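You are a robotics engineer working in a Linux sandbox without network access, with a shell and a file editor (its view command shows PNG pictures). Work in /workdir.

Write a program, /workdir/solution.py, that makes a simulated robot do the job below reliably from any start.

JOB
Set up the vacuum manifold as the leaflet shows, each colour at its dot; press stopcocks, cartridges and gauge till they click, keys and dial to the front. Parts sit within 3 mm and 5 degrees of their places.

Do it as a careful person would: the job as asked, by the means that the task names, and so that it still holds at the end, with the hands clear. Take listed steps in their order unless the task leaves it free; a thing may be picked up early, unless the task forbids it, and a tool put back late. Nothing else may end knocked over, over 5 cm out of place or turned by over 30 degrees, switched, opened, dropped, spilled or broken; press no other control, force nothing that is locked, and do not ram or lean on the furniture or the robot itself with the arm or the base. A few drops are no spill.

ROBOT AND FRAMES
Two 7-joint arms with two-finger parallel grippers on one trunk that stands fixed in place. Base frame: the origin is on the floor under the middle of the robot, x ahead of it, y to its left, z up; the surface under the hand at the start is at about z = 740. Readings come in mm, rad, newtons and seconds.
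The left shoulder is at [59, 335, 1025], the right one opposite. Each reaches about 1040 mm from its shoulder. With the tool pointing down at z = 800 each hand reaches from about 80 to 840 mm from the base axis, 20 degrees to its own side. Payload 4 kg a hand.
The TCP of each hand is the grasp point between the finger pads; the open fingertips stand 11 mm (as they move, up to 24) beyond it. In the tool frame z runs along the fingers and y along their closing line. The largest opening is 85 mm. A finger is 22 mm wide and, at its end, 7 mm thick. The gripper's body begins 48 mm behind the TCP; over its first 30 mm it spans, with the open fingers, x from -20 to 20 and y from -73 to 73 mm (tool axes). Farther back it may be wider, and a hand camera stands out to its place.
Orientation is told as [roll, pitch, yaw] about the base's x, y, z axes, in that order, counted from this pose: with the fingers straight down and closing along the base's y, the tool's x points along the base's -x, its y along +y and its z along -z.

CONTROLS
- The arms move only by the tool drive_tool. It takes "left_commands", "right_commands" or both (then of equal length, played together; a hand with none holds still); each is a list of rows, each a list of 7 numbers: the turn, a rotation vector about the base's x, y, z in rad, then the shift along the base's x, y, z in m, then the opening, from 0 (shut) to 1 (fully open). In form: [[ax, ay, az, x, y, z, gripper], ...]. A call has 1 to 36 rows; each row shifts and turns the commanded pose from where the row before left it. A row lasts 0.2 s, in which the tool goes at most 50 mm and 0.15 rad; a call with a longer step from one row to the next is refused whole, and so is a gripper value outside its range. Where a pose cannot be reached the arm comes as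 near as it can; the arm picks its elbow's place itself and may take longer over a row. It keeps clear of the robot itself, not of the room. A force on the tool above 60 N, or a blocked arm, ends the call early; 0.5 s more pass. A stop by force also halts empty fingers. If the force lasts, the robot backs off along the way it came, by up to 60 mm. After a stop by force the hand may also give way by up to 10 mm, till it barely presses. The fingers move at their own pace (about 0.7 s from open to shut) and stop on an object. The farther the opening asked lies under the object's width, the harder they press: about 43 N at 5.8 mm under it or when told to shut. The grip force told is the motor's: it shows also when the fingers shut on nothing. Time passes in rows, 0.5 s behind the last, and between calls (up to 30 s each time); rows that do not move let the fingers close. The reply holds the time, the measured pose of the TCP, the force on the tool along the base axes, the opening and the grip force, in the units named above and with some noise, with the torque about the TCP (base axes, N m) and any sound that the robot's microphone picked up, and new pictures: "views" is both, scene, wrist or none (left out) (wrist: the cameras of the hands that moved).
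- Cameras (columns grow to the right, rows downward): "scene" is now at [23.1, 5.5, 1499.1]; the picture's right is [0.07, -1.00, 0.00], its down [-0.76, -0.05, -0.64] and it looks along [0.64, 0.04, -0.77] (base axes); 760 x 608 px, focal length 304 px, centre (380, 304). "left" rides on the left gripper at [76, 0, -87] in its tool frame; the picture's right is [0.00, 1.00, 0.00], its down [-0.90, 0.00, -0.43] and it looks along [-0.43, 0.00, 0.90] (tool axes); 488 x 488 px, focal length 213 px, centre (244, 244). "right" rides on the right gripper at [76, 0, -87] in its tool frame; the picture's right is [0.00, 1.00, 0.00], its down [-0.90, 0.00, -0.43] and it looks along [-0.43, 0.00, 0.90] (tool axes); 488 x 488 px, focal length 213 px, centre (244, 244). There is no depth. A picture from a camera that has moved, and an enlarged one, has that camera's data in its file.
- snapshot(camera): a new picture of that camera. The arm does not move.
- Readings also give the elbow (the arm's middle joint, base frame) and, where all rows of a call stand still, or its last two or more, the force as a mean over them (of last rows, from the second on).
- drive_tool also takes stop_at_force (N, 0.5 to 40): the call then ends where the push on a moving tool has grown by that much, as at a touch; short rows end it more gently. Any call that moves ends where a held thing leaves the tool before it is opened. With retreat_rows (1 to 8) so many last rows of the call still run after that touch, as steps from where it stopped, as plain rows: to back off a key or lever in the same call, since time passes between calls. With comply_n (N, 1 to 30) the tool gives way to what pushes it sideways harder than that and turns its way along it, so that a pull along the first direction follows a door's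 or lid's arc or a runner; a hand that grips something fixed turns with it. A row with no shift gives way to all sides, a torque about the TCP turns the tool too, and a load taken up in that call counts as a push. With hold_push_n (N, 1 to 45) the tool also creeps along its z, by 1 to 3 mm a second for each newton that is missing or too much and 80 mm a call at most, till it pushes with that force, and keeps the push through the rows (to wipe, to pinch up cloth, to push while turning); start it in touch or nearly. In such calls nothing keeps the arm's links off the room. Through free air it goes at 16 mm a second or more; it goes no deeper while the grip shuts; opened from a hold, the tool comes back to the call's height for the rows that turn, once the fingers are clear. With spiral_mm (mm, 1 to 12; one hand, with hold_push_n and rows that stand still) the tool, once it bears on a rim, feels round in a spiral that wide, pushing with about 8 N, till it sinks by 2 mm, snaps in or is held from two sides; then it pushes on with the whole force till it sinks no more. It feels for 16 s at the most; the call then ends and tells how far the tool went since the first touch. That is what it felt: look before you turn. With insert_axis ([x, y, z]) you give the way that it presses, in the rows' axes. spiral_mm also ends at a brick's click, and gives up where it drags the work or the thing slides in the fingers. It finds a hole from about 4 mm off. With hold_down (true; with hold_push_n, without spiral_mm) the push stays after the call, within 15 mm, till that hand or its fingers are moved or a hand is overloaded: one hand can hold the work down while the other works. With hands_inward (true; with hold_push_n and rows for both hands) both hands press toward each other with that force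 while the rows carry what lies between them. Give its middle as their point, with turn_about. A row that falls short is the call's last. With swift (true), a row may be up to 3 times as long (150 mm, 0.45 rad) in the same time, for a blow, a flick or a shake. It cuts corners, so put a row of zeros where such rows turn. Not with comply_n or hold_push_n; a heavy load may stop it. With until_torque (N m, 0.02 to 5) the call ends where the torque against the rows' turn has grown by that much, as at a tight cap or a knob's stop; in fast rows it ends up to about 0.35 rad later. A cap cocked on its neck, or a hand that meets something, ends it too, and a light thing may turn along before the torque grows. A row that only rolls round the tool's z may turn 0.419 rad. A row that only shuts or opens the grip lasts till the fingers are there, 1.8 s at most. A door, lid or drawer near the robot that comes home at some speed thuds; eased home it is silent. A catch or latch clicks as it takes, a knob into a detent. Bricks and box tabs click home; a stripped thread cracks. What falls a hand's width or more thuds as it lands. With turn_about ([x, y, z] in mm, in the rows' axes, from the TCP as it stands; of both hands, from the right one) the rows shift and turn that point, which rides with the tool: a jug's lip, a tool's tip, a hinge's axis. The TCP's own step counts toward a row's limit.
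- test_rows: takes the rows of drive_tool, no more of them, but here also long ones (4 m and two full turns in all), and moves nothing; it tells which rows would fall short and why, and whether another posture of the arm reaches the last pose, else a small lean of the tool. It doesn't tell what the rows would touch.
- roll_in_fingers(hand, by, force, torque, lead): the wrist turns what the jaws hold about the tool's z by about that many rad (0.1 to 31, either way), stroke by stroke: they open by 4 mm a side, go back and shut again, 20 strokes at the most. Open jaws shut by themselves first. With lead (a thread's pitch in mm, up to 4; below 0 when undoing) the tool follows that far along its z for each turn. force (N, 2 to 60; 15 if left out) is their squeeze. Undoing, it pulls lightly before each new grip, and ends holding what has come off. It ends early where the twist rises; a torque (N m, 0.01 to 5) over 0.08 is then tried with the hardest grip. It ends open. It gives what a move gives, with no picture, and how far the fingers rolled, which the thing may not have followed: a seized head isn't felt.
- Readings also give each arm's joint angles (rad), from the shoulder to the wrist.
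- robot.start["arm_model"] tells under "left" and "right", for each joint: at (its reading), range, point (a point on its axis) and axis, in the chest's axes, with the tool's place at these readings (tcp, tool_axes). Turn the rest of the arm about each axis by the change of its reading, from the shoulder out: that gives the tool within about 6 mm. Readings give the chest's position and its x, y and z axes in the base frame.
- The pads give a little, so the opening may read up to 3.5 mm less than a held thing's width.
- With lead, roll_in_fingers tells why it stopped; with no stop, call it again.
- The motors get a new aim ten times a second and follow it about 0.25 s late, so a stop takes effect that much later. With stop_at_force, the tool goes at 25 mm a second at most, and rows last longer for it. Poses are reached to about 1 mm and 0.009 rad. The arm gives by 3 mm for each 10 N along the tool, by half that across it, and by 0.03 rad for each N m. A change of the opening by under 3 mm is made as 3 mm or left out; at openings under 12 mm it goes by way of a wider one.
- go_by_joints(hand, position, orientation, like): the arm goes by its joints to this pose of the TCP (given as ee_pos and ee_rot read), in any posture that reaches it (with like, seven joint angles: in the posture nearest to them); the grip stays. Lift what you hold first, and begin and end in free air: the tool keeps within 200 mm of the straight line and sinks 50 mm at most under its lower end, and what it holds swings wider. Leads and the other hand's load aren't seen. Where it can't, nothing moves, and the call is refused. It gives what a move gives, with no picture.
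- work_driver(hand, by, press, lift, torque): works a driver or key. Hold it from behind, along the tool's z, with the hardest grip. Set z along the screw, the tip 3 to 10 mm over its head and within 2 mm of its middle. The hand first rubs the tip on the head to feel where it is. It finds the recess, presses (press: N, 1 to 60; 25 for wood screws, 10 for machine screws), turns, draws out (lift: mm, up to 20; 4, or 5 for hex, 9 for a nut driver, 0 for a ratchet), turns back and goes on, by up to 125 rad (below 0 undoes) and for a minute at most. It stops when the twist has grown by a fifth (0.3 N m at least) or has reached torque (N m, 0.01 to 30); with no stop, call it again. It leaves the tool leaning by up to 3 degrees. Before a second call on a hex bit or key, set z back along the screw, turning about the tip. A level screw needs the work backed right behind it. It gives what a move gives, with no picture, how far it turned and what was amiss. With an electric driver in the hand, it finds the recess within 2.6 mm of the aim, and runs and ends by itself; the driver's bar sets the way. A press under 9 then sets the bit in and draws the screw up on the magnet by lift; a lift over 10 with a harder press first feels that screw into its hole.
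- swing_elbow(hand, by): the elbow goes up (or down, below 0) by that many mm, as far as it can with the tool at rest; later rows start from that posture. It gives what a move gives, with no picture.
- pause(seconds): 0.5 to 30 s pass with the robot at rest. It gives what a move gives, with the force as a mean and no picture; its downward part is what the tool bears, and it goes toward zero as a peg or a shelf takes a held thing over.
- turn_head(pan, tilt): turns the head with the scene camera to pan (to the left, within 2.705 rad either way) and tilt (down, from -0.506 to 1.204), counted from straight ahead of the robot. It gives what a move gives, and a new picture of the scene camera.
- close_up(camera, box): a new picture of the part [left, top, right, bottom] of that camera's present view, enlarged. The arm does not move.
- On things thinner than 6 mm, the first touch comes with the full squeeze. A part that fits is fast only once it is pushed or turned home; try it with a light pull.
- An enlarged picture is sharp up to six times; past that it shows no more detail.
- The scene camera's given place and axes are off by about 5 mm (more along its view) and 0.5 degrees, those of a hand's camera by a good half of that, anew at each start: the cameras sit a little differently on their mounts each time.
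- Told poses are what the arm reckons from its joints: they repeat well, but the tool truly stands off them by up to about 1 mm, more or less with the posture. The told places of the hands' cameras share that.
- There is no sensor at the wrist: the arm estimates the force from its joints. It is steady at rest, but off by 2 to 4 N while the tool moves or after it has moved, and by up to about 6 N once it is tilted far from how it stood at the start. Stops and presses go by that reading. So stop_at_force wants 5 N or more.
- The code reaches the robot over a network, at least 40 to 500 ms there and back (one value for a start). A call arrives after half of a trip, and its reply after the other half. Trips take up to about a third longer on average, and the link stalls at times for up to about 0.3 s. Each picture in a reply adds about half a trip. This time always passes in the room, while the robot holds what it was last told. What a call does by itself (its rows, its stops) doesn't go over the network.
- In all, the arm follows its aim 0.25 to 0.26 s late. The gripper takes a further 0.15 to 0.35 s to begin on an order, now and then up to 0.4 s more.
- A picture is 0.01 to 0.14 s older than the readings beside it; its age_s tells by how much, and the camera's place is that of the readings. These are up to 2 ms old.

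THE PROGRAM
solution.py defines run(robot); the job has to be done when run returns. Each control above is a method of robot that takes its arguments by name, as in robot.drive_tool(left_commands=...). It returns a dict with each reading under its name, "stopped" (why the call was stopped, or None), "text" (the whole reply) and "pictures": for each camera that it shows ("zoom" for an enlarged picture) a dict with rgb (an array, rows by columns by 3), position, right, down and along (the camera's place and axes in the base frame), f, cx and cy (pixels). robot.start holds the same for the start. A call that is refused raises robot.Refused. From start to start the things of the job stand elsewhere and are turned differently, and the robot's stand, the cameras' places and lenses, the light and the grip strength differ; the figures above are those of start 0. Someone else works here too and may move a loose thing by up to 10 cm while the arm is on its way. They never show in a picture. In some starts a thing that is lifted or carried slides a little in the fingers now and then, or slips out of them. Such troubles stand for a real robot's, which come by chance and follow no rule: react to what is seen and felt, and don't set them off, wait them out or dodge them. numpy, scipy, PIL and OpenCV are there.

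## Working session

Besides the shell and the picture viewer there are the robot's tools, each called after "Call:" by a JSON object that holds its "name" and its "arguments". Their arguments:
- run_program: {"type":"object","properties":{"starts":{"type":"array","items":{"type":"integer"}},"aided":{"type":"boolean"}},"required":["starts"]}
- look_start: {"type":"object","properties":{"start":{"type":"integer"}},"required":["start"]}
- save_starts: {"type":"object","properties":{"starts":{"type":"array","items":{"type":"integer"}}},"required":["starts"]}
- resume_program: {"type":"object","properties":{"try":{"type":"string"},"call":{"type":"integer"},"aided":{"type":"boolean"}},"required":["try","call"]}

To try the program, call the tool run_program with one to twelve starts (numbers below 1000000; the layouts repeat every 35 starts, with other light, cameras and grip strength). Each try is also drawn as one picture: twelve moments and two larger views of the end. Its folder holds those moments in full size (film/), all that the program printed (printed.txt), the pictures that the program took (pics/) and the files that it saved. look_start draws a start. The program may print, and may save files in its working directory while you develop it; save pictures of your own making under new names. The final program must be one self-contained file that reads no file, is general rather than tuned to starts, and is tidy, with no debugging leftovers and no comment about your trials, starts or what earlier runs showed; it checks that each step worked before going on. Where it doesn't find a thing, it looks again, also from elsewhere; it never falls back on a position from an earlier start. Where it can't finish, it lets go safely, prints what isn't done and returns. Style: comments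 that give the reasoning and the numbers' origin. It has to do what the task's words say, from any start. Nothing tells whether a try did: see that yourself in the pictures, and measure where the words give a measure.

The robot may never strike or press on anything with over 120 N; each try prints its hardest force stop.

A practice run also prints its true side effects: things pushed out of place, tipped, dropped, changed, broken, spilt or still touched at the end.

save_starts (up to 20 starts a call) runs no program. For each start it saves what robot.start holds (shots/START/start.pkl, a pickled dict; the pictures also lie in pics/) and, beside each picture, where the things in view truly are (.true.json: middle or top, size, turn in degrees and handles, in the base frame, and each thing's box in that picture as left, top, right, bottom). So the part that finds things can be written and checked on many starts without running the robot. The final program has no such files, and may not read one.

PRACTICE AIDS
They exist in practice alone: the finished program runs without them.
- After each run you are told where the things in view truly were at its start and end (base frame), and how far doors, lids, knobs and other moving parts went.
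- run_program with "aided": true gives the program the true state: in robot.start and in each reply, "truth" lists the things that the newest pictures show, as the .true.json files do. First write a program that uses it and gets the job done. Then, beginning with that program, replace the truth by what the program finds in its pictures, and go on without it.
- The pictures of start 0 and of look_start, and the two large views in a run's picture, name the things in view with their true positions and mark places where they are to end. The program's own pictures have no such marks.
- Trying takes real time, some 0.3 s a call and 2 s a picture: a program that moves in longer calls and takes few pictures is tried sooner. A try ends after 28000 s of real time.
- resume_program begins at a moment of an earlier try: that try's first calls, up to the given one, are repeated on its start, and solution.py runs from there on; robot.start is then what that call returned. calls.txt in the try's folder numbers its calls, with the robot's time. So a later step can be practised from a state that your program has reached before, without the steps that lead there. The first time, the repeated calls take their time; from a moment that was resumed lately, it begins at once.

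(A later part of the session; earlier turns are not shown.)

View /tmp/m.png

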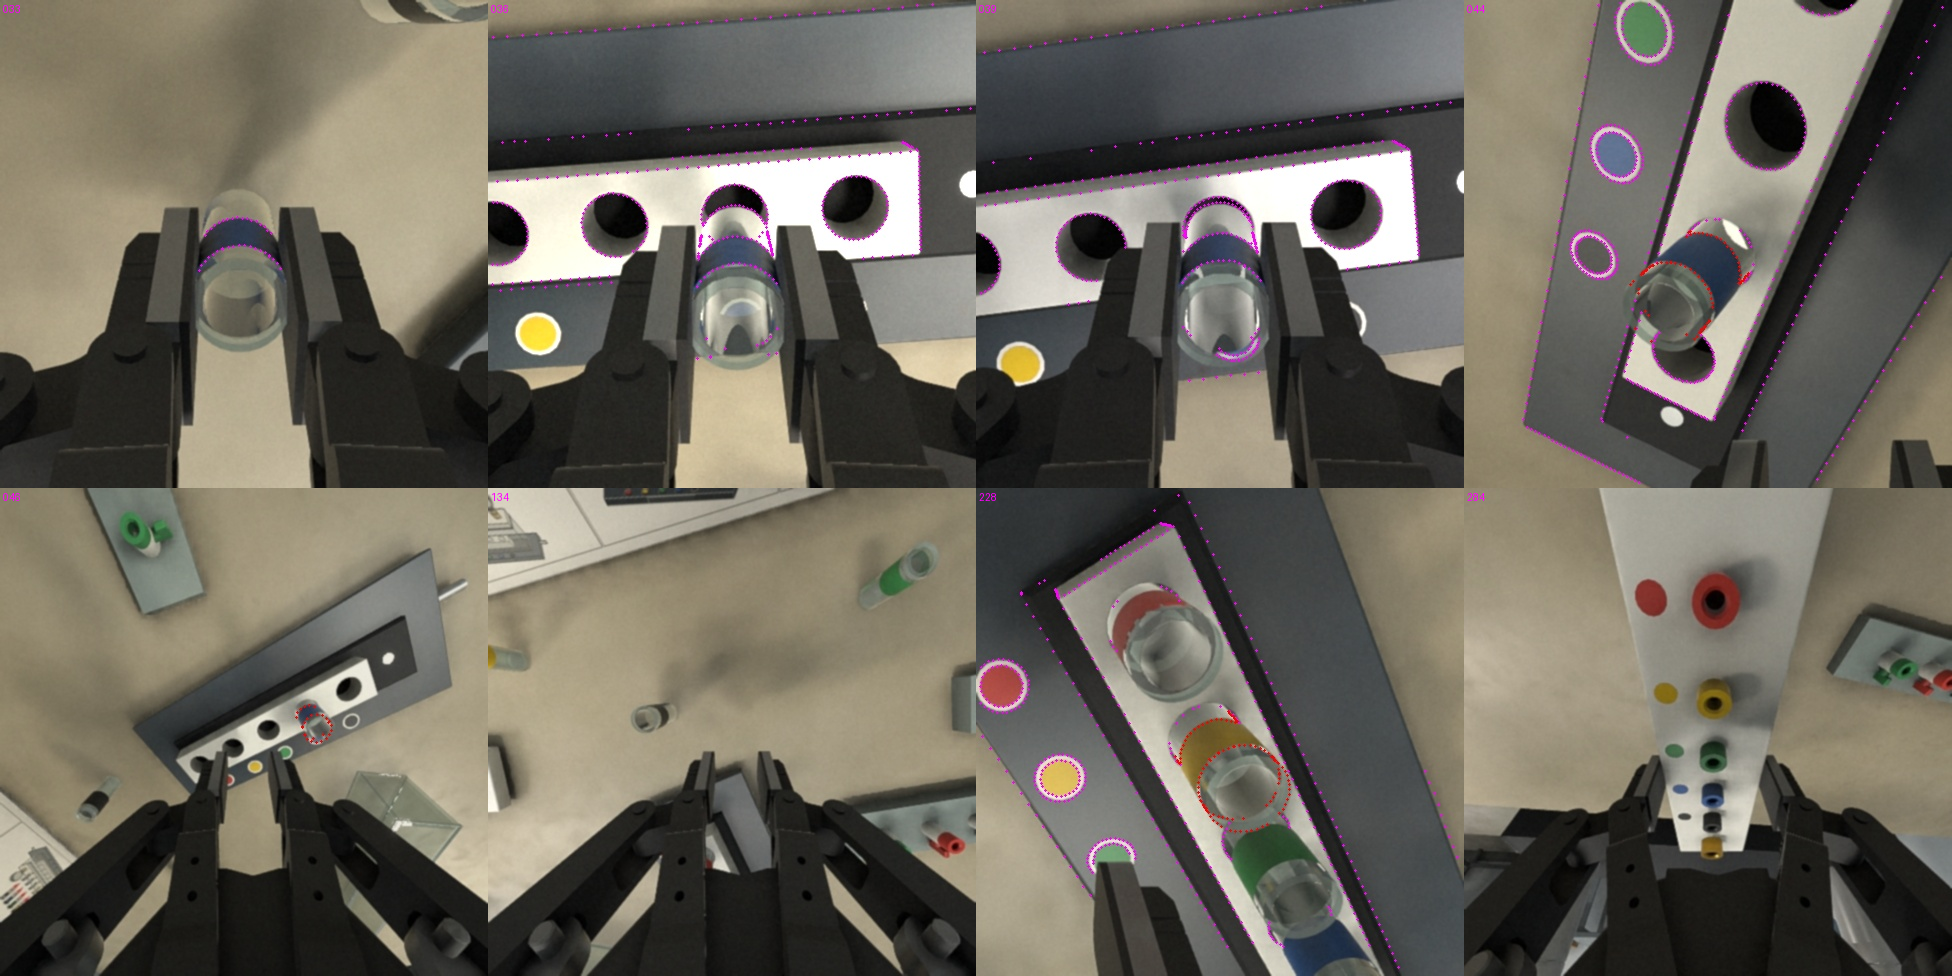

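```bash
cd /workdir; ls; wc -l src/*.py dev/*; cat src/a_geometry.py src/b_models.py
```

```text
dev
pics
runs
shots
solution.py
src
start0
   216 src/a_geometry.py
   155 src/b_models.py
   293 src/c_vision.py
   157 src/d_plan.py
   133 src/e_hand.py
   294 src/f_room.py
   274 src/g_job.py
    48 dev/base0.py
    28 dev/base1.py
     3 dev/build.sh
    16 dev/data.py
    73 dev/debug.py
    63 dev/dims.py
    33 dev/dims2.py
   111 dev/eng0.py
    15 dev/gaugepos.py
    20 dev/layouts.py
     3 dev/lg.sh
    29 dev/lib.py
    18 dev/meas.py
    16 dev/mont.py
     8 dev/ov.py
    39 dev/rackdims.py
    12 dev/t1.py
    42 dev/t2.py
    26 dev/t3.py
    14 dev/t4.py
    26 dev/tplan.py
  2165 total
import itertools
from collections import namedtuple
from functools import lru_cache

import cv2
import numpy as np
from scipy.optimize import linear_sum_assignment
from scipy.spatial.transform import Rotation

# ------------------------------------------------------------------ geometry
# Lengths are in mm; a pose is a 4 x 4 matrix, or a stack of them.

X, Y, Z = np.eye(3)
rad = np.radians


def pose(shift=(0, 0, 0), turn=(0, 0, 0)):
    """The pose with this origin and this rotation vector."""
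    shift, turn = np.broadcast_arrays(np.asarray(shift, float), np.asarray(turn, float))
    out = np.zeros(shift.shape[:-1] + (4, 4))
    rotation = Rotation.from_rotvec(turn.reshape(-1, 3).copy()).as_matrix()
    out[..., :3, :3] = rotation.reshape(shift.shape + (3,))
    out[..., :3, 3] = shift
    out[..., 3, 3] = 1
    return out


def spin(angle, axis=Z):
    return pose(turn=np.multiply.outer(angle, axis))


def origin(at):
    return at[..., :3, 3]


def rotvec(at):
    return Rotation.from_matrix(at[..., :3, :3]).as_rotvec()


def heading(at):
    return np.arctan2(at[..., 1, 0], at[..., 0, 0])


def attitude(at):
    """The pose's rotation alone."""
    return pose(-origin(at)) @ at


def tilt(at):
    return np.arccos(np.clip(at[..., 2, 2], -1, 1))


def carry(at, points):
    return np.asarray(points, float) @ at[..., :3, :3].swapaxes(-1, -2) + (
        origin(at) if at.ndim == 2 else origin(at)[..., None, :])


def raised(at, height):
    return pose(np.multiply.outer(height, Z)) @ at


def norm(v):
    return np.linalg.norm(v, axis=-1)


def unit(v):
    return v / np.maximum(norm(v), 1e-12)[..., None]


def dot(a, b):
    return (a * b).sum(-1)


def wrapped(angle):
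    return (angle + np.pi) % (2 * np.pi) - np.pi


def circle(count):
    return np.arange(count) * 2 * np.pi / count


inv = np.linalg.inv

# Paints as they look on a level surface once the table is balanced to its own value.
PAINTS = {
    'table': (150, 140, 115), 'red': (180, 45, 40), 'yellow': (195, 155, 25),
    'green': (50, 125, 70), 'blue': (45, 80, 150), 'black': (38, 38, 38),
    'white': (205, 203, 195), 'slate': (62, 66, 72), 'grey': (120, 132, 130),
    'glass': (120, 142, 146), 'frost': (135, 138, 128), 'brass': (150, 110, 25),
    'hole': (70, 70, 68), 'hand': (45, 44, 42), 'any': (128, 128, 128)}
PAINT = {name: i for i, name in enumerate(PAINTS)}
RGB = np.array(list(PAINTS.values()), float)


class Shape:
    """A union of boxes and cylinders (along their own z), each with a paint."""

    def __init__(self, at, half, round_, paint):
        self.at, self.half, self.round, self.paint = at, half, round_, paint

    def __add__(self, other):
        return Shape(*(np.concatenate(pair) for pair in zip(self.fields(), other.fields())))

    def __getitem__(self, which):
        return Shape(*(field[which] for field in self.fields()))

    def fields(self):
        return self.at, self.half, self.round, self.paint

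    def moved(self, by):
        return Shape(by @ self.at, self.half, self.round, self.paint)

    def corners(self):
        """For each solid 32 points whose hull it fills."""
        a = np.arange(0.5, 32) * np.pi / 8
        drum = np.c_[np.cos(a), np.sin(a), np.repeat((-1, 1), 16)]
        unit_solids = np.where(self.round[:, None, None], drum, np.sign(drum))
        return carry(self.at, unit_solids * self.half[:, None])

    def distance(self, points):
        """Signed distance of each solid (rows) from each point (columns)."""
        q = abs((points - origin(self.at)[:, None]) @ self.at[:, :3, :3])
        radial = np.hypot(q[self.round, :, 0], q[self.round, :, 1])
        q[self.round, :, 0], q[self.round, :, 1] = radial, -np.inf
        q -= self.half[:, None]
        return norm(np.maximum(q, 0)) + np.minimum(q.max(-1), 0)

    def cast(self, eye, rays):
        """Depth, paint and expected colour of what each ray meets first."""
        axes = self.at[:, :3, :3]
        start = (eye - origin(self.at))[:, None] @ axes
        way = rays @ axes + 1e-12
        a, b = (-self.half[:, None] - start) / way, (self.half[:, None] - start) / way
        enter, leave = np.minimum(a, b), np.maximum(a, b)
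        s, w = start[self.round, :, :2], way[self.round, :, :2]
        middle = -dot(s, w) / dot(w, w)
        chord = middle ** 2 - (dot(s, s) - self.half[self.round, :1] ** 2) / dot(w, w)
        root = np.sqrt(np.maximum(chord, 0))
        enter[self.round, :, :2] = np.where(chord > 0, middle - root, np.inf)[..., None]
        leave[self.round, :, :2] = (middle + root)[..., None]
        depth = enter.max(-1)
        depth[(depth > leave.min(-1)) | (depth < 0)] = np.inf
        glass = self.paint == PAINT['glass']
        opaque = np.where(glass[:, None], np.inf, depth)
        ray, first = np.arange(len(rays)), opaque.argmin(0)
        hit = np.isfinite(opaque[first, ray])
        face = enter[first, ray].argmax(-1)
        # The light comes from above: upright faces are about 30 % darker.
        level = abs(axes[first, 2, face]) * (~self.round[first] | (face == 2))
        colour = np.where(hit[:, None], RGB[self.paint[first]] * (0.7 + 0.3 * level)[:, None],
                          RGB[PAINT['table']])
        # Each pane lets about two thirds of what is behind it through.
        panes = (depth[glass] < opaque[first, ray]).sum(0)
        colour += (1 - 0.67 ** panes)[:, None] * (RGB[PAINT['glass']] - colour)
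        paint = np.where(hit, self.paint[first], np.where(panes, PAINT['glass'], PAINT['table']))
        return np.where(hit, opaque[first, ray], depth.min(0)), paint, colour

    def outline(self, eye, step):
        """Points about `step` apart on all edges and silhouettes, and their directions."""
        points, ways = [], []
        for at, half, round_, _ in zip(*self.fields()):
            lines = []
            if round_:
                count = int(np.clip(2 * np.pi * half[0] / step, 16, 90))
                a = circle(count)
                for z in (1, -1) if half[2] > 0.3 else (1,):
                    points.append(carry(at, np.c_[np.cos(a), np.sin(a), z + 0 * a] * half))
                    ways.append(np.c_[-np.sin(a), np.cos(a), 0 * a] @ at[:3, :3].T)
                ex, ey, _ = (eye - origin(at)) @ at[:3, :3]
                wide = np.arccos(min(1, half[0] / max(np.hypot(ex, ey), 1e-9)))
                for a in np.arctan2(ey, ex) + np.array([wide, -wide]):
                    lines.append((np.array([np.cos(a), np.sin(a), 0]), 2))
            else:
                for axis, a, b in itertools.product(range(3), (1, -1), (1, -1)):
                    lines.append((np.roll([0, a, b], axis), axis))
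            for middle, axis in lines:
                count = int(min(2 * half[axis] / step, 60))
                along = np.linspace(-1, 1, 2 * count + 1)[1::2] * max(half[axis] - 1, 0)
                points.append(carry(at, middle * half + np.outer(along, np.eye(3)[axis])))
                ways.append(np.tile(at[:3, axis], (count, 1)))
        return np.vstack(points), np.vstack(ways)

    def skin(self, step):
        """Points about `step` apart all over the surface."""
        points = []
        for at, half, round_, _ in zip(*self.fields()):
            ticks = [np.linspace(-1, 1, int(np.ceil(2 * h / step)) + 1) for h in half]
            q = np.stack(np.meshgrid(*ticks), -1).reshape(-1, 3)
            q = q[abs(q).max(1) == 1]
            if round_:
                q[:, :2] = unit(q[:, :2]) * abs(q[:, :2]).max(1, keepdims=True)
            points.append(carry(at, q * half))
        return np.vstack(points)


def box(xs, ys, zs, paint, round_=False):
    span = np.array([xs, ys, zs], float)
    return Shape(pose(span.mean(1))[None], np.ptp(span, axis=1)[None] / 2,
                 np.array([round_]), np.array([PAINT[paint]]))


def rod(radius, zs, paint, x=0, y=0):
    return box((x - radius, x + radius), (y - radius, y + radius), zs, paint, round_=True)


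def disc(radius, z, paint, x=0, y=0):
    return rod(radius, (z - 0.1, z + 0.05), paint, x, y)


def both(half):
    return -half, half


def union(shapes):
    return sum(shapes, box((0, 0), (0, 0), (0, 0), 'any')[:0])


# -------------------------------------------------------------------- things
# All sizes were measured on the parts. Each part has its origin under its middle (or at its
# tip), z up, and its front (dots, key, dial) toward -y.

TABLE_Z = 740
COLOURS = ('red', 'yellow', 'green', 'blue', 'black')     # the leaflet's order, from the left
STATION = {colour: -88.2 + 34 * i for i, colour in enumerate(COLOURS)}
GAUGE_STATION = 90
RACK_TOP = 15.5
SLOTS = {'stopcock': -100.2 + 42 * np.arange(5), 'gauge': [111.8],
         'cartridge': -84.0 + 42 * np.arange(5)}
# How far a part goes into its seat: the height at which a miss stops it.
ENTRY = {'vial': 18, 'chamber': 7, 'plate': 5, 'stopcock': 7, 'gauge': 8.5, 'cartridge': 7}
PUSH_FITS = ('stopcock', 'gauge', 'cartridge')
ROUND = ('vial', 'cartridge')
LEAFLET_LEAN = rad(25)


def base_shape():
    shapes = [box(both(135), both(55), (0, 14), 'slate'),
              box(both(107.5), both(23.5), (14, 21), 'black'),
              box((-104.3, 66), both(15), (21, 39), 'white'),
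              box((135, 155), (16, 24), (3, 11), 'any')]
    for colour, x in STATION.items():
        shapes += [disc(9.2, 39, 'hole', x), disc(7.9, 14.3, 'white', x, -42),
                   disc(6, 14.4, colour, x, -42)]
    return union(shapes)


def chamber_shape():
    # The rim shows about three times as strongly as a wall, so it counts as two more panes.
    return union(wall for zs in ((0, 70), (69.8, 70), (69.8, 70)) for side in (1, -1) for wall in (
        box(both(113), (24 * side, 29 * side), zs, 'glass'),
        box((108 * side, 113 * side), both(24), zs, 'glass')))


def plate_shape():
    shapes = [box(both(113), both(29), (5, 17), 'white'), box(both(107), both(23), (0, 5), 'any'),
              rod(8.6, (17, 28), 'brass', GAUGE_STATION), disc(6, 28, 'any', GAUGE_STATION)]
    for colour, x in STATION.items():
        shapes += [rod(6.5, (17, 26), colour, x), disc(4.5, 26, 'any', x),
                   disc(4.8, 17.2, colour, x, -20.6)]
    return union(shapes)


def vial_shape(colour):
    # The band shows from outside only; through the mouth one sees what lies behind.
    return union([rod(8.65, (0, 28.2), 'glass'), rod(8.65, (28.2, 46), colour),
                  disc(8.65, 46, 'frost'), rod(8.65, (46, 52), 'glass')])


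def stopcock_shape(colour):
    return union([rod(2.9, (0, 7), 'any'), rod(6.5, (7, 23.6), 'white'),
                  rod(6.6, (23.6, 32), colour), disc(4.5, 32, 'any'),
                  box(both(2), (-16.7, -9.7), (9, 24.7), colour),
                  box(both(2), (-9.7, -6), (13.2, 19.8), 'any')])


def cartridge_shape(colour):
    return union([rod(2.9, (0, 7), 'any'), rod(8, (7, 23), 'white'), rod(8, (23, 37.5), 'frost'),
                  rod(8.1, (37.5, 53.5), colour), rod(8.1, (53.5, 59.5), 'frost'),
                  rod(10.3, (59.5, 62.5), colour), disc(6, 62.5, 'frost')])


def gauge_shape():
    facing_front = pose((0, 0, 43.2), (np.pi / 2, 0, 0))
    case = rod(22, both(8), 'black') + disc(20, 8, 'white')
    return union([rod(4.8, (0, 8.5), 'any'), rod(8.2, (8.5, 18), 'brass'),
                  rod(3.7, (18, 22), 'any'), case.moved(facing_front)])


def rack_shape(length):
    return box(both(length / 2), both(24.6), (0, RACK_TOP), 'grey')


def leaflet_shape():
    # An A3 board that leans back; only its white margin is of one colour.
    margin = [box(both(211), (0, 3), (0, 10), 'white')] + [
        box((202 * side, 211 * side), (0, 3), (10, 120), 'white') for side in (1, -1)]
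    print_ = box(both(202), (0, 3), (10, 120), 'any') + box(both(211), (0, 3), (120, 298), 'any')
    return union(margin + [print_]).moved(spin(-LEAFLET_LEAN, X))


def finger_reach(width):
    """How far the fingertips stand beyond the TCP: they swing on 57.5 mm links."""
    return np.sqrt(57.5 ** 2 - (width / 2 - 5.5) ** 2) - 33


def fingers_shape(width):
    tip, gap = finger_reach(width), width / 2
    return union(part for side in (1, -1) for part in (
        box(both(11), (side * gap, side * (gap + 7.5)), (tip - 38, tip), 'hand'),
        box(both(7), (side * (gap + 7.5), side * (gap + 14)), (tip - 45, tip - 6.5), 'hand')))


def wrist_shape(width):
    """The hand behind the fingers: knuckles, links, body, plug, camera, wrist."""
    tip, gap = finger_reach(width), width / 2
    knuckles = [box(both(19.5), (side * gap, side * (gap + 34)), (-60, tip - 40), 'hand')
                for side in (1, -1)]
    return union(knuckles + [
        box(both(20), both(73), (-90, tip - 62), 'hand'), rod(38, (-130, -78), 'hand'),
        box((-56, -30), both(22), (-128, -79), 'hand'), box((62, 102), both(17), (-122, -92), 'hand'),
        box((0, 100), both(46), (-190, -130), 'hand'), rod(47, (-350, -130), 'hand')])


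class Thing:
    """Something in the room; `at` is None while it has not been found."""

    def __init__(self, kind, shape, colour=None, at=None):
        self.kind, self.shape, self.colour, self.at = kind, shape, colour, at
        self.name = f'{colour} {kind}' if colour else kind
        self.host = None        # what it stands in, if not on the table
        self.home = None        # the rack's slot that it came from

    @property
    def placed(self):
        return self.shape.moved(self.at)

    @property
    def middle(self):
        corners = self.shape.corners().reshape(-1, 3)
        return carry(self.at, (corners.min(0) + corners.max(0)) / 2)

    @property
    def size(self):
        return np.ptp(self.shape.corners().reshape(-1, 3), axis=0).max()

    @property
    def root(self):
        return self.host.root if self.host else self

    def rests_on(self, other):
        return self is other or (self.host is not None and self.host.rests_on(other))


class Seat:
    """A place for a part: a pose in a host's frame, or on the table if there is no host.
    `turns` is the number of equally good ways round."""

    def __init__(self, host, local, turns=1, clicks=False):
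        self.host, self.local, self.turns, self.clicks = host, local, turns, clicks

    @property
    def at(self):
        return self.host.at @ self.local if self.host else self.local

    @property
    def poses(self):
        return self.at @ spin(circle(self.turns))

    def nearest(self, at):
        """The way round that is closest to this pose."""
        return min(self.poses, key=lambda goal: norm(rotvec(inv(goal) @ at)))
```

```bash
cd /workdir; cat src/c_vision.py
```

```text
# -------------------------------------------------------------------- vision
# Things are first found by their colours (search), then measured by their edges (fit).

def evidence_table():
    """How much a pixel's label speaks for (+1) or against (-1) the paint expected there."""
    table = 2 * np.eye(len(PAINT)) - 1
    for paint, label, worth in (
            ('brass', 'yellow', 1), ('frost', 'glass', 1), ('frost', 'grey', 0.5),
            ('frost', 'white', 0), ('frost', 'table', -0.5), ('glass', 'grey', 0.5),
            ('glass', 'white', 0), ('white', 'glass', 0.5), ('white', 'grey', 0),
            ('grey', 'glass', 0.5), ('grey', 'slate', 0.5), ('black', 'slate', 0.5),
            ('slate', 'black', 0.5), ('slate', 'grey', 0), ('hand', 'black', 1),
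            ('hand', 'slate', 1), ('hole', 'black', 1), ('hole', 'slate', 1)):
        table[PAINT[paint], PAINT[label]] = worth
    table[PAINT['any']] = table[:, PAINT['any']] = 0
    return table.astype(np.float32)


EVIDENCE = evidence_table()


def classify(rgb):
    """Labels each pixel. Ratios of channels are used, since shade leaves them alone."""
    r, g, b = np.moveaxis(np.log(cv2.GaussianBlur(rgb, (0, 0), 0.8) + 8), -1, 0)
    redder, bluer = r - g, b - g
    hue = np.degrees(np.arctan2(bluer + 0.04, redder))
    vivid = np.hypot(redder, bluer + 0.04) > 0.33      # the table has 0.16, the paints 0.7 up
    cool = bluer - redder + 0.25                       # table 0, glass 0.1, racks 0.25
    light = np.exp(g) - 8
    rules = (('red', vivid & (abs(hue) < 45)), ('yellow', vivid & (abs(hue + 80) <= 35)),
             ('green', vivid & (abs(hue + 150) < 35)), ('blue', vivid & (hue > 90)),
             ('table', (cool < 0.055) & (light > 50)), ('black', light < 50),
             ('slate', light < 88), ('white', light > 168), ('glass', cool < 0.18))
    return np.select([rule for _, rule in rules], [PAINT[name] for name, _ in rules],
                     PAINT['grey']).astype(np.uint8)


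class Camera:
    """What is known of a camera beyond its told place: its mount's error and colour cast."""

    def __init__(self, shift, turn):
        self.doubt = np.diag([shift] * 3 + [rad(turn)] * 3)
        self.mount = np.eye(4)
        self.gain = np.ones(3)


class View:
    """One picture. `blind` is the part of the robot that may stand in it."""

    def __init__(self, picture, camera, blind):
        self.camera, self.blind = camera, blind
        self.raw = cv2.GaussianBlur(np.asarray(picture['rgb'], np.float32), (0, 0), 0.8)
        self.size = np.array(self.raw.shape[1::-1])
        axes = np.array([picture['right'], picture['down'], picture['along']]).T
        self.told = pose(picture['position'], Rotation.from_matrix(axes).as_rotvec())
        self.focal = float(picture['f'])
        self.centre = np.array([picture['cx'], picture['cy']], float) - 0.5
        self.rgb = self.labels = None

    @property
    def at(self):
        return self.told @ self.camera.mount

    def pixel(self, points):
        q = (points - origin(self.at)) @ self.at[:3, :3]
        return self.centre + self.focal * q[..., :2] / np.maximum(q[..., 2:], 1)

    def rays(self, pixels):
        q = (pixels - self.centre) / self.focal
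        return unit(np.concatenate([q, np.ones_like(q[..., :1])], -1)) @ self.at[:3, :3].T

    def on_level(self, pixels, z):
        rays = self.rays(pixels)
        return origin(self.at) + rays * (z - self.at[2, 3]) / np.minimum(rays[..., 2:], -1e-3)

    def inside(self, pixels):
        return ((pixels > 3) & (pixels < self.size - 4)).all(-1)

    def shows(self, thing):
        """Whether the thing is in the picture. A vial seen along its axis is all but invisible."""
        slant = np.arccos(abs(unit(thing.middle - origin(self.at)) @ thing.at[:3, 2]))
        return self.inside(self.pixel(thing.middle)) and (thing.kind != 'vial' or slant > rad(18))

    def scale(self, point):
        """Pixels per mm at this point."""
        return self.focal / max((point - origin(self.at)) @ self.at[:3, 2], 1)

    def within(self, shape, low, high):
        """The solids that may show between these two pixels."""
        q = self.pixel(shape.corners())
        return shape[((q.max(1) > low) & (q.min(1) < high)).all(-1)]

    def balance(self, scene):
        """Takes out exposure and colour cast, by the table and the white things in view."""
        q = np.stack(np.meshgrid(*np.linspace(4, self.size - 5, 36).T), -1).reshape(-1, 2)
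        _, paint, expected = (scene + self.blind).cast(origin(self.at), self.rays(q))
        seen = self.raw[q[:, 1].astype(int), q[:, 0].astype(int)] + 1
        table = (paint == PAINT['table']) & in_work_area(self.on_level(q, TABLE_Z))
        white = (paint == PAINT['white']) & (expected[:, 1] > 190)
        for known in (table, table | white):
            if known.sum() > 100:
                self.camera.gain = np.median(expected[known] / seen[known], 0)
                break
        self.rgb = self.raw * self.camera.gain.astype(np.float32)
        self.labels = classify(self.rgb)
        return self

    def unexplained(self, known):
        """The labels, with all wiped that the known solids account for."""
        labels = np.pad(self.labels[1:-1, 1:-1], 1, constant_values=PAINT['any'])
        known = self.within(known + self.blind, 0, self.size)
        for paint in np.unique(known.paint):
            cover = np.zeros_like(labels)
            for corners in known[known.paint == paint].corners():
                if ((corners - origin(self.at)) @ self.at[:3, 2]).min() > 5:
                    hull = cv2.convexHull(self.pixel(corners).astype(np.int32))
                    cv2.fillConvexPoly(cover, hull, 1)
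            cover = cv2.dilate(cover, np.ones((5, 5), np.uint8)) > 0
            if paint != PAINT['hand']:
                cover &= (EVIDENCE[paint] > 0)[labels]
            labels[cover] = PAINT['any']
        return labels


WORK_AREA = np.array([(300, -450), (960, 680)])     # the part of the table the hands can serve


def in_work_area(points):
    return ((points[..., :2] > WORK_AREA[0]) & (points[..., :2] < WORK_AREA[1])).all(-1)


def template(view, thing, at):
    """Points on what shows of the thing and on the table round it, with their paints.
    Each paint has the same say, but a part's own colour as much as all the others."""
    shape, eye = thing.shape.moved(at), origin(view.at)
    rng = np.random.default_rng(0)
    solid = np.arange(900) % len(shape.half)
    spread = shape.half[solid] + 6 * (rng.random((900, 1)) < 0.35)
    aims = carry(shape.at[solid], (rng.uniform(-1, 1, (900, 3)) * spread)[:, None])[:, 0]
    rays = unit(aims - eye)
    depth, paint, _ = shape.cast(eye, rays)
    depth = np.where(np.isfinite(depth), depth, (TABLE_Z - eye[2]) / np.minimum(rays[:, 2], -1e-3))
    mute = [PAINT['any']] + [PAINT['table']] * (thing.host is not None)
    kinds = [p for p in np.unique(paint) if (paint == p).sum() > 5 and p not in mute]
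    own = PAINT.get(thing.colour)
    if own in kinds[:-1]:
        kinds = [p for other in kinds if other != own for p in (own, other)]
    # The paints take turns, so that the first few points already tell a lot.
    pools = {p: itertools.cycle(np.flatnonzero(paint == p)) for p in kinds}
    order = np.array([next(pools[p]) for p in itertools.islice(itertools.cycle(kinds), 140)], int)
    return (eye + rays * depth[:, None])[order] - origin(at), paint[order]


def matches(view, labels, thing, stances, places, slack=0):
    """The best of all stances (poses), each shifted to all places, as (score, pose), best first.
    A score runs from -1 to 1 and is 0 for what is hidden. A paint may show `slack` mm off its
    place. Most places are dropped after a few points."""
    paints = np.unique([*thing.shape.paint, PAINT['table']])
    reach = np.ones((2 * int(slack * view.scale(places.mean(0))) + 1,) * 2, np.uint8)
    worth = np.array([cv2.dilate(EVIDENCE[paint][labels], reach) for paint in paints])
    results = []
    for stance in stances:
        points, paint = template(view, thing, pose(places.mean(0)) @ stance)
        layer = np.searchsorted(paints, paint)
        spots, total = places + origin(stance), np.zeros(len(places))
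        for a, b in ((0, 10), (10, 26), (26, 60), (60, None)):
            keep = np.argsort(-total, kind='stable')[:max(len(total) // 6, 60) if a else None]
            spots, total = spots[keep], total[keep]
            q = np.clip(np.rint(view.pixel(spots[:, None] + points[a:b])), 0, view.size - 1).astype(int)
            total += worth[layer[a:b], q[..., 1], q[..., 0]].sum(1)
        results += zip(total / max(len(points), 1), pose(spots) @ attitude(stance))
    return sorted(results, key=lambda result: -result[0])


def search(view, labels, thing, stances, places, step):
    """The best (score, pose), for places `step` mm apart. The five best matches that differ
    are gone over again more finely."""
    leads = []
    for _, at in matches(view, labels, thing, stances, places, 0.8 * step):
        if len(leads) < 5 and all(norm(origin(at) - origin(lead)) > 15 or
                                  norm(rotvec(at @ inv(lead))) > 0.3 for lead in leads):
            leads.append(at)
    turns = spin(rad(sorted(np.arange(-6, 7, 1.5), key=abs) if thing.size > 100 else [0]))
    return max((matches(view, labels, thing, turns @ attitude(at), grid(origin(at), 2 * step, 1))[0]
                for at in leads), key=lambda result: result[0])


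def likeliest(view, labels, shape, poses):
    """The pose that accounts for the most pixels. Unlike a template, this tells a hidden key
    from one that shows."""
    q = view.pixel(carry(poses, shape.corners().reshape(-1, 3))).reshape(-1, 2)
    q = np.stack(np.meshgrid(*np.linspace(q.min(0), q.max(0), 50).T), -1).reshape(-1, 2)
    q = np.clip(q, 0, view.size - 1).astype(int)
    paints = np.array([shape.moved(at).cast(origin(view.at), view.rays(q))[1] for at in poses])
    worth = EVIDENCE[paints, labels[q[:, 1], q[:, 0]]] * (paints != PAINT['table'])
    return poses[worth.sum(1).argmax()]


def grid(centre, radius, step):
    ticks = np.arange(-(radius // step), radius // step + 1) * step
    offsets = np.stack(np.meshgrid(ticks, ticks, [0.0]), -1).reshape(-1, 3)
    offsets = offsets[np.argsort(norm(offsets), kind='stable')]     # ties go to the middle
    return centre + offsets[norm(offsets) <= radius * 1.05]


def edges(view, thing, others, span):
    """Looks for the thing's edges within `span` pixels of where they are expected.
    Gives the model's points, the normals of the planes through the eye in which they were
    seen, and how many were looked for."""
    eye, shape, scale = origin(view.at), thing.placed, view.scale(origin(thing.at))
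    points, ways = shape.outline(eye, 4 / scale)
    q = view.pixel(points)
    points, ways, q = (a[view.inside(q)] for a in (points, ways, q))
    if not len(q):
        return points, ways, 0
    along = unit(view.pixel(points + 0.01 * ways) - q)
    across = along[:, ::-1] * (-1, 1)
    # An edge counts if nothing hides it and its two sides should differ in colour.
    scene = shape + view.within(others + view.blind, q.min(0) - 2, q.max(0) + 2)
    depth, paint, colour = (np.split(a, 2) for a in scene.cast(
        eye, view.rays(np.vstack([q + 1.5 * across, q - 1.5 * across]))))
    contrast = colour[0] - colour[1]
    use = ((np.minimum(*depth) > norm(points - eye) - 1 - 5 / scale) & (norm(contrast) > 10)
           & ~np.isin(paint, [PAINT['any'], PAINT['hand']]).any(0))
    points, q, along, across, contrast = (a[use] for a in (points, q, along, across, contrast))
    if not len(q):
        return points, points, 0
    steps = np.arange(-span - 1, span + 2)
    line = q[:, None] + steps[:, None] * across[:, None]
    profile = sum(cv2.remap(view.rgb, (line + k * along[:, None]).astype(np.float32), None,
                            cv2.INTER_LINEAR, borderMode=cv2.BORDER_REPLICATE)
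                  for k in (-1.2, 0, 1.2)) / 3
    slope = np.gradient(dot(profile, unit(contrast)[:, None]), axis=1)[:, 1:-1]
    before, here, after = slope[:, :-2], slope[:, 1:-1], slope[:, 2:]
    merit = np.where((here >= before) & (here >= after), np.sqrt(np.maximum(here, 0)), 0)
    pick = np.arange(len(q)), (merit * np.exp(-(steps[2:-2] / span) ** 2 / 0.72)).argmax(1)
    before, here, after = before[pick], here[pick], after[pick]
    offset = steps[2:-2][pick[1]] + np.clip(
        0.5 * (before - after) / np.minimum(before - 2 * here + after, -1e-6), -0.5, 0.5)
    seen = (merit[pick] > 0) & (here > np.maximum(1, 0.04 * norm(contrast)))
    q = q + offset[:, None] * across
    return points[seen], unit(np.cross(view.rays(q), view.rays(q + along)))[seen], len(q)


def freedom(at, slides, turns, about=None):
    """The small motions open to a thing, as columns in its own frame; each is given in the
    room's axes, as long as it is likely to be."""
    lever = np.zeros(3) if about is None else origin(at) - about
    columns = [(s, np.zeros(3)) for s in slides] + [(np.cross(w, lever), w) for w in turns]
    return (np.array(columns, float) @ at[:3, :3]).reshape(-1, 6).T


def fit(views, loose, others, cameras=(), spans=(10, 6, 4, 3)):
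    """Moves the loose things ({thing: freedom}) and the cameras' mounts till the models' edges
    lie on the pictures'. Gives for each thing the share of its edges found within 1.5 pixels."""
    motions = {**loose, **{camera: camera.doubt for camera in cameras}}
    ends = np.cumsum([0] + [m.shape[1] for m in motions.values()])
    cells = {key: slice(a, b) for key, a, b in zip(motions, ends, ends[1:])}
    starts = {key: key.at if key in loose else key.mount for key in motions}
    state = np.zeros(ends[-1])
    for span in spans:
        sightings = []
        for view, thing in itertools.product(views, loose):
            rest = union([others] + [t.placed for t in loose if t is not thing])
            points, normals, sought = edges(view, thing, rest, span)
            sightings.append((view, thing, carry(inv(thing.at), points),
                              normals @ view.at[:3, :3], sought))
        for _ in range(4):
            # Gauss-Newton with Cauchy weights. Neighbouring edge points err alike, so one thing
            # in one picture counts as 40 readings of 0.4 pixels at the most.
            stiffness, pull = np.eye(len(state)), -state
            tally = {thing: np.zeros(2) for thing in loose}
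            for view, thing, points, normals, sought in sightings:
                link = inv(view.at) @ thing.at
                seen = carry(link, points)
                normals = normals * (view.focal / np.maximum(seen[:, 2:], 1))
                miss, own = dot(seen, normals), normals @ link[:3, :3]
                slopes = np.zeros((len(miss), len(state)))
                slopes[:, cells[thing]] = np.c_[own, np.cross(points, own)] @ loose[thing]
                if view.camera in cells:
                    slopes[:, cells[view.camera]] = -np.c_[
                        normals, np.cross(seen, normals)] @ view.camera.doubt
                weight = min(1, 40 / max(sought, 1)) / 0.16 / (1 + (miss / max(0.5, span / 5)) ** 2)
                stiffness += slopes.T * weight @ slopes
                pull = pull - slopes.T @ (weight * miss)
                tally[thing] += (abs(miss) < 1.5).sum(), sought
            state = state + np.linalg.solve(stiffness, pull)
            for key, motion in motions.items():
                moved = starts[key] @ pose(*np.split(motion @ state[cells[key]], 2))
                setattr(key, 'at' if key in loose else 'mount', moved)
    return {thing: found / max(sought, 20) for thing, (found, sought) in tally.items()}
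```

```bash
cd /workdir; cat src/d_plan.py src/e_hand.py
```

```text
# ------------------------------------------------------------------ planning

DOWN = spin(np.pi, Y)                       # the tool with its fingers down, closing along y
UPPER_ARM, FOREARM, WRIST_TO_TCP = 421, 314, 310        # from the robot's arm model
SLACK = 8                                   # the fingers come and go this much wider than a part


def wrist_of(tools):
    return origin(tools) - WRIST_TO_TCP * tools[..., :3, 2]


def posture(shoulder, tools):
    """For an arm with its elbow up: the wrist as seen from the shoulder, the wrist's bend, and
    the last joint's twist, which is 0 with the camera on the outer side."""
    wrist = wrist_of(tools) - shoulder
    stretch, way = norm(wrist)[..., None], unit(wrist)
    cosine = np.clip((FOREARM ** 2 + stretch ** 2 - UPPER_ARM ** 2) / (2 * FOREARM * stretch), -1, 1)
    forearm = way * cosine - unit(Z - way * way[..., 2:]) * np.sqrt(1 - cosine ** 2)
    x, y, z = (dot(forearm, tools[..., :3, i]) for i in range(3))
    return wrist, np.arccos(np.clip(z, -1, 1)), np.arctan2(y, x)


def strain(shoulder, tools):
    """A cost that is 0 in easy postures and infinite past the limits of fine control: an arm
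    all but straight, a wrist over the shoulder, near the trunk or unbent, a joint at its end."""
    wrist, bend, twist = posture(shoulder, tools)
    excess = np.maximum(0, [(value - easy) / (limit - easy) for value, easy, limit in (
        (norm(wrist), 640, 715), (norm(wrist[..., :2]), 400, 320), (wrist[..., 0], 280, 180),
        (bend, 0.7, 0.45), (bend, 1.6, 1.9), (abs(twist), rad(90), rad(145)),
        (tilt(tools @ DOWN), 0, rad(61)))])
    return np.where(excess.max(0) > 1, np.inf, 2 * (excess ** 2).sum(0))


def between(shoulder, start, end):
    """Poses on a way that swings the wrist round the shoulder, and that turns the last joint
    the way it can go, which need not be the shorter one."""
    ends = np.array([start, end])
    wrist, _, twist = posture(shoulder, ends)
    bearing = np.arctan2(wrist[:, 1], wrist[:, 0])
    local = spin(-bearing) @ attitude(ends)
    lean = unit(np.cross(-Z, local[:, :3, 2])) * tilt(local @ DOWN)[:, None]
    yaw = heading(pose(turn=-lean) @ local)
    values = np.c_[bearing, norm(wrist[:, :2]), origin(ends)[:, 2], twist + wrapped(yaw - twist), lean]
    count = 2 + int(max(norm(origin(end) - origin(start)) / 35, abs(np.diff(values[:, 3]))[0] / 0.1,
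                        norm(rotvec(inv(start) @ end)) / 0.1))
    bearing, radius, height, yaw, *lean = np.linspace(*values, count).T
    turns = spin(bearing) @ pose(turn=np.transpose(lean)) @ spin(yaw) @ spin(np.pi, X)
    spots = (shoulder + radius[:, None] * spin(bearing)[:, :3, 0] + WRIST_TO_TCP * turns[:, :3, 2])
    return pose(np.c_[spots[:, :2], height]) @ turns


def pinches(width, bearings, leans):
    """Tool poses that pinch the z axis, with the fingertips' lowest corner at height 0.
    A leaning pad is set so that the axis enters it within 2 mm of that height."""
    side = np.where(leans < 0, -1.0, 1.0)[:, None]
    aside = np.minimum(11 * np.cos(leans), 2 / np.maximum(np.tan(abs(leans)), 1e-6))[:, None]
    corner = -11 * side * X + finger_reach(width) * Z
    tools = pose(side * aside * X) @ spin(leans, Y) @ DOWN @ pose(-corner)
    return (spin(bearings)[:, None] @ tools).reshape(-1, 4, 4)


Grip = namedtuple('Grip', 'spot width bearings cost')
ACROSS, ALONG, ANY_WAY = rad([0, 180]), rad([90, 270]), circle(24)
# `spot` is where the fingertips end, in the part's frame: as deep as leaves them clear of its seat.
GRIPS = {
    'vial': [Grip((0, 0, 28), 17.3, ANY_WAY, 0), Grip((0, 0, 38), 17.3, ANY_WAY, 1)],
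    'chamber': [Grip((x, 0, 45), 58, ACROSS, abs(x) / 15) for x in (0, -20, 20, -40, 40)],
    'plate': [Grip((x, 0, 6.8), 58, ACROSS, abs(x) / 15) for x in (0, -20, 20, -40, 40)] + [
        Grip((STATION['blue'], 0, 18.8), 13, ANY_WAY, 4)],
    'stopcock': [Grip((0, 0, 12), 13.2, ALONG, 0), Grip((0, -5.05, 12), 23.3, ACROSS, 1)],
    'gauge': [Grip((0, 0, 32), 16, ACROSS, 0), Grip((0, 0, 33), 44, ALONG, 1)],
    'cartridge': [Grip((0, 0, 50), 20.6, ANY_WAY, 0)]}
LEANS = rad(np.arange(-52.5, 53, 7.5))


@lru_cache
def upright_grasps(kind):
    """Tool poses in the part's frame, with their widths and costs."""
    groups = [(pose(grip.spot) @ pinches(grip.width, grip.bearings, LEANS), grip)
              for grip in GRIPS[kind]]
    return (np.concatenate([tools for tools, _ in groups]),
            np.concatenate([[grip.width] * len(tools) for tools, grip in groups]),
            np.concatenate([[grip.cost] * len(tools) for tools, grip in groups]))


def grasps(thing):
    return upright_grasps(thing.kind)


@lru_cache
def hand_skin(*widths):
    """Points on the fingers and on the rest of the hand, at all these openings."""
    return (np.vstack([fingers_shape(width).skin(4) for width in widths]),
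            wrist_shape(max(widths)).skin(13))


class Heights:
    """Maps of how high things stand, each grown sideways by a margin. A hand that is above them
    can also come and go straight down and up."""

    MARGINS = (2, 4, 8, 15, 25)
    CORNER, SIZE = np.array([100, -700]), np.array([1100, 1600])

    def __init__(self, shape, leaflet):
        self.to_leaflet = inv(leaflet.at)
        self.maps = {m: np.full(self.SIZE[::-1], TABLE_Z, np.float32) for m in self.MARGINS}
        for corners in sorted(shape.corners(), key=lambda c: c[:, 2].max()):
            hull = cv2.convexHull(np.rint((corners[:, :2] - self.CORNER) * 16).astype(np.int32))
            for margin, heights in self.maps.items():
                cv2.fillConvexPoly(heights, hull, corners[:, 2].max(), shift=4)
                cv2.polylines(heights, [hull], True, corners[:, 2].max(), 2 * margin - 1, shift=4)

    def lift(self, points, margin):
        """How far these points have to rise to be above everything."""
        cell = np.clip(np.rint(points[..., :2] - self.CORNER), 0, self.SIZE - 1).astype(int)
        # The leaflet's slope is carried on sideways, 80 mm farther back, to fence off the wall
        # and what stands along it.
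        x, y, _ = np.moveaxis(carry(self.to_leaflet, points), -1, 0)
        slope = TABLE_Z + (y + margin + 5 - 80 * (abs(x) > 216 + margin)) / np.tan(LEAFLET_LEAN)
        ground = np.maximum(self.maps[margin][cell[..., 1], cell[..., 0]], slope)
        return (ground - points[..., 2]).max(-1)

    def crowding(self, tool, width):
        """A cost for how close the hand comes to other things while it shuts or opens."""
        fingers, wrist = (carry(tool, skin) for skin in hand_skin(width, width + SLACK))
        for near, far, cost in zip(self.MARGINS, self.MARGINS[1:], (np.inf, 3, 1.2, 0.4)):
            if self.lift(fingers, near) > -1.2 or self.lift(wrist, far) > -5:
                return cost
        return 0


Plan = namedtuple('Plan', 'cost hand grasp width goal')


def best_plan(hand, heights, start, goals, options, penalty=0):
    """The cheapest grasp and goal to take a part from `start` (None if it is in the hand).
    Crowding is slow to work out, so it is added in the order of the other costs."""
    tools, widths, costs = options
    total = costs + strain(hand.shoulder, goals[:, None] @ tools) + np.reshape(penalty, (-1, 1))
    if start is not None:
        total += strain(hand.shoulder, start @ tools)
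    best, known = Plan(np.inf, hand, None, None, None), {}
    for g, t in zip(*np.unravel_index(np.argsort(total, axis=None), total.shape)):
        cost = total[g, t]
        if cost >= best.cost:
            break
        for at in (start, goals[g]):
            if at is not None and cost < best.cost:
                tool = at @ tools[t]
                key = (tool.round(2) + 0.0).tobytes()
                if key not in known:
                    known[key] = heights.crowding(tool, widths[t])
                cost += known[key]
        if cost < best.cost:
            best = Plan(cost, hand, tools[t], widths[t], g)
    return best

# --------------------------------------------------------------------- hands

class Trouble(Exception):
    """A step did not work. The room's model is left so that it can be tried again."""


class Link:
    """Calls the robot, and keeps its latest readings and the clicks that it has heard."""

    def __init__(self, robot):
        self.robot, self.readings, self.clicks = robot, dict(robot.start), 0

    def __call__(self, control, **arguments):
        try:
            reply = getattr(self.robot, control)(**arguments)
        except self.robot.Refused as refusal:
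            raise Trouble(f'{control} was refused: {refusal}') from refusal
        self.readings.update(reply)
        self.clicks += any(line.startswith('heard') and ('snap' in line or 'click' in line)
                           for line in reply['text'].splitlines())
        return reply


class Hand:
    FULL_WIDTH = 85
    GIVE = 0.7          # mm that the arm yields for each newton, as measured pressing down

    def __init__(self, link, side):
        self.link, self.side = link, side
        self.sign = 1 if side == 'left' else -1
        self.shoulder = np.array([59, 335 * self.sign, 1025])
        self.camera = Camera(shift=3, turn=0.35)
        self.lens = View(link.readings['pictures'][side], self.camera, None)
        self.eye = inv(self.at) @ self.lens.told
        self.opening = self.FULL_WIDTH
        self.load = self.hold = None        # the thing held, and its pose in the tool's frame
        # Out of the other hand's way, out of the head's view, and short of the side wall.
        spot, yaw = ((380, 560, 1000), 215) if side == 'left' else ((420, -330, 1000), 180)
        self.rest = pose(spot, rad(yaw) * Z) @ DOWN

    def reading(self, name):
        return np.array(self.link.readings[f'{self.side}_{name}'], float)

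    @property
    def at(self):
        turn = Rotation.from_euler('xyz', self.reading('ee_rot')).as_rotvec()
        return pose(self.reading('ee_pos'), turn) @ DOWN

    @property
    def width(self):
        return float(self.reading('grip_width'))

    @property
    def force(self):
        return self.reading('contact_force')

    @property
    def shape(self):
        return fingers_shape(self.width) + wrist_shape(self.width)

    def rows(self, poses, step=45):
        """Rows that lead through these poses, by at most `step` mm and 0.14 rad a row."""
        rows = []
        for a, b in zip(poses, poses[1:]):
            turn, shift = rotvec(b @ inv(a)), origin(b) - origin(a)
            count = int(max(norm(shift) / step, norm(turn) / 0.14)) + 1
            rows += [[*(turn / count), *(shift / count / 1000), self.opening / self.FULL_WIDTH]] * count
        return rows

    def drive(self, rows, **options):
        """Plays the rows; tells why they were cut short, if they were."""
        stopped = None
        while rows and not stopped:
            commands = {f'{self.side}_commands': np.array(rows[:36]).tolist()}
            stopped = self.link('drive_tool', views='none', **commands, **options)['stopped']
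            rows = rows[36:]
        if self.load:
            self.load.at = self.at @ self.hold
        return stopped

    def shift(self, by, step=45, **options):
        return self.drive(self.rows([np.eye(4), pose(by)], step), **options)

    def settle(self, goal, tries=3):
        """Closes in on a pose nearby. The motors' aims come in steps of 1 mm and 0.5 degrees,
        so half of that is as near as it is sure to get."""
        for _ in range(tries):
            miss = origin(goal) - origin(self.at)
            if max(*abs(miss[:2]), abs(miss[2]) / 2) < 0.55 and norm(rotvec(goal @ inv(self.at))) < 0.01:
                return
            if self.drive(self.rows([self.at, goal], 20)):
                raise Trouble(f'the {self.side} hand was stopped')
        if norm(origin(goal) - origin(self.at)) > 2.5:
            raise Trouble(f'the {self.side} hand does not get there')

    def grip(self, opening):
        self.opening = min(opening, self.FULL_WIDTH)
        self.shift((0, 0, 0))

    def unload(self, free):
        """Backs off till the push is gone; `free` is the force read before the touch."""
        for _ in range(4):
            push = self.force - free
            if push[2] < 3:
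                return
            self.shift(push * self.GIVE * (0.4, 0.4, 0.9), 8)

    def unwind(self):
        """The last joint starts near one end of its range; this brings it to the middle."""
        spot = np.maximum(origin(self.at), (-np.inf, -np.inf, 1000))
        bearing = np.arctan2(*(spot - self.shoulder)[1::-1])
        self.link('go_by_joints', hand=self.side, position=spot.tolist(),
                  orientation=[0, 0, float(wrapped(bearing + np.pi))],
                  like=[float(-self.sign * bearing), 0.5, 0, 1.5, 0, 1.2, 0])

    def raise_elbow(self):
        """The elbow drifts sideways as the hand turns; the planning counts on it being up."""
        way = unit(wrist_of(self.at) - self.shoulder)
        elbow = self.reading('elbow') - self.shoulder
        if abs(unit(elbow - way * (elbow @ way)) @ unit(np.cross(way, Z))) > np.sin(rad(20)):
            self.link('swing_elbow', hand=self.side, by=150)

    def picture(self, points=None):
        """The whole view, or the square that holds these points, enlarged up to three times."""
        if points is None:
            return self.link('snapshot', camera=self.side)['pictures'][self.side]
        self.lens.told = self.at @ self.eye
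        q, full = self.lens.pixel(points), self.lens.size.min()
        side = int(np.clip(np.ptp(q, axis=0).max(), full / 3, full))
        corner = np.clip((q.min(0) + q.max(0) - side) / 2, 0, full - side).astype(int)
        frame = [*corner.tolist(), *(corner + side).tolist()]
        return self.link('close_up', camera=self.side, box=frame)['pictures']['zoom']
```

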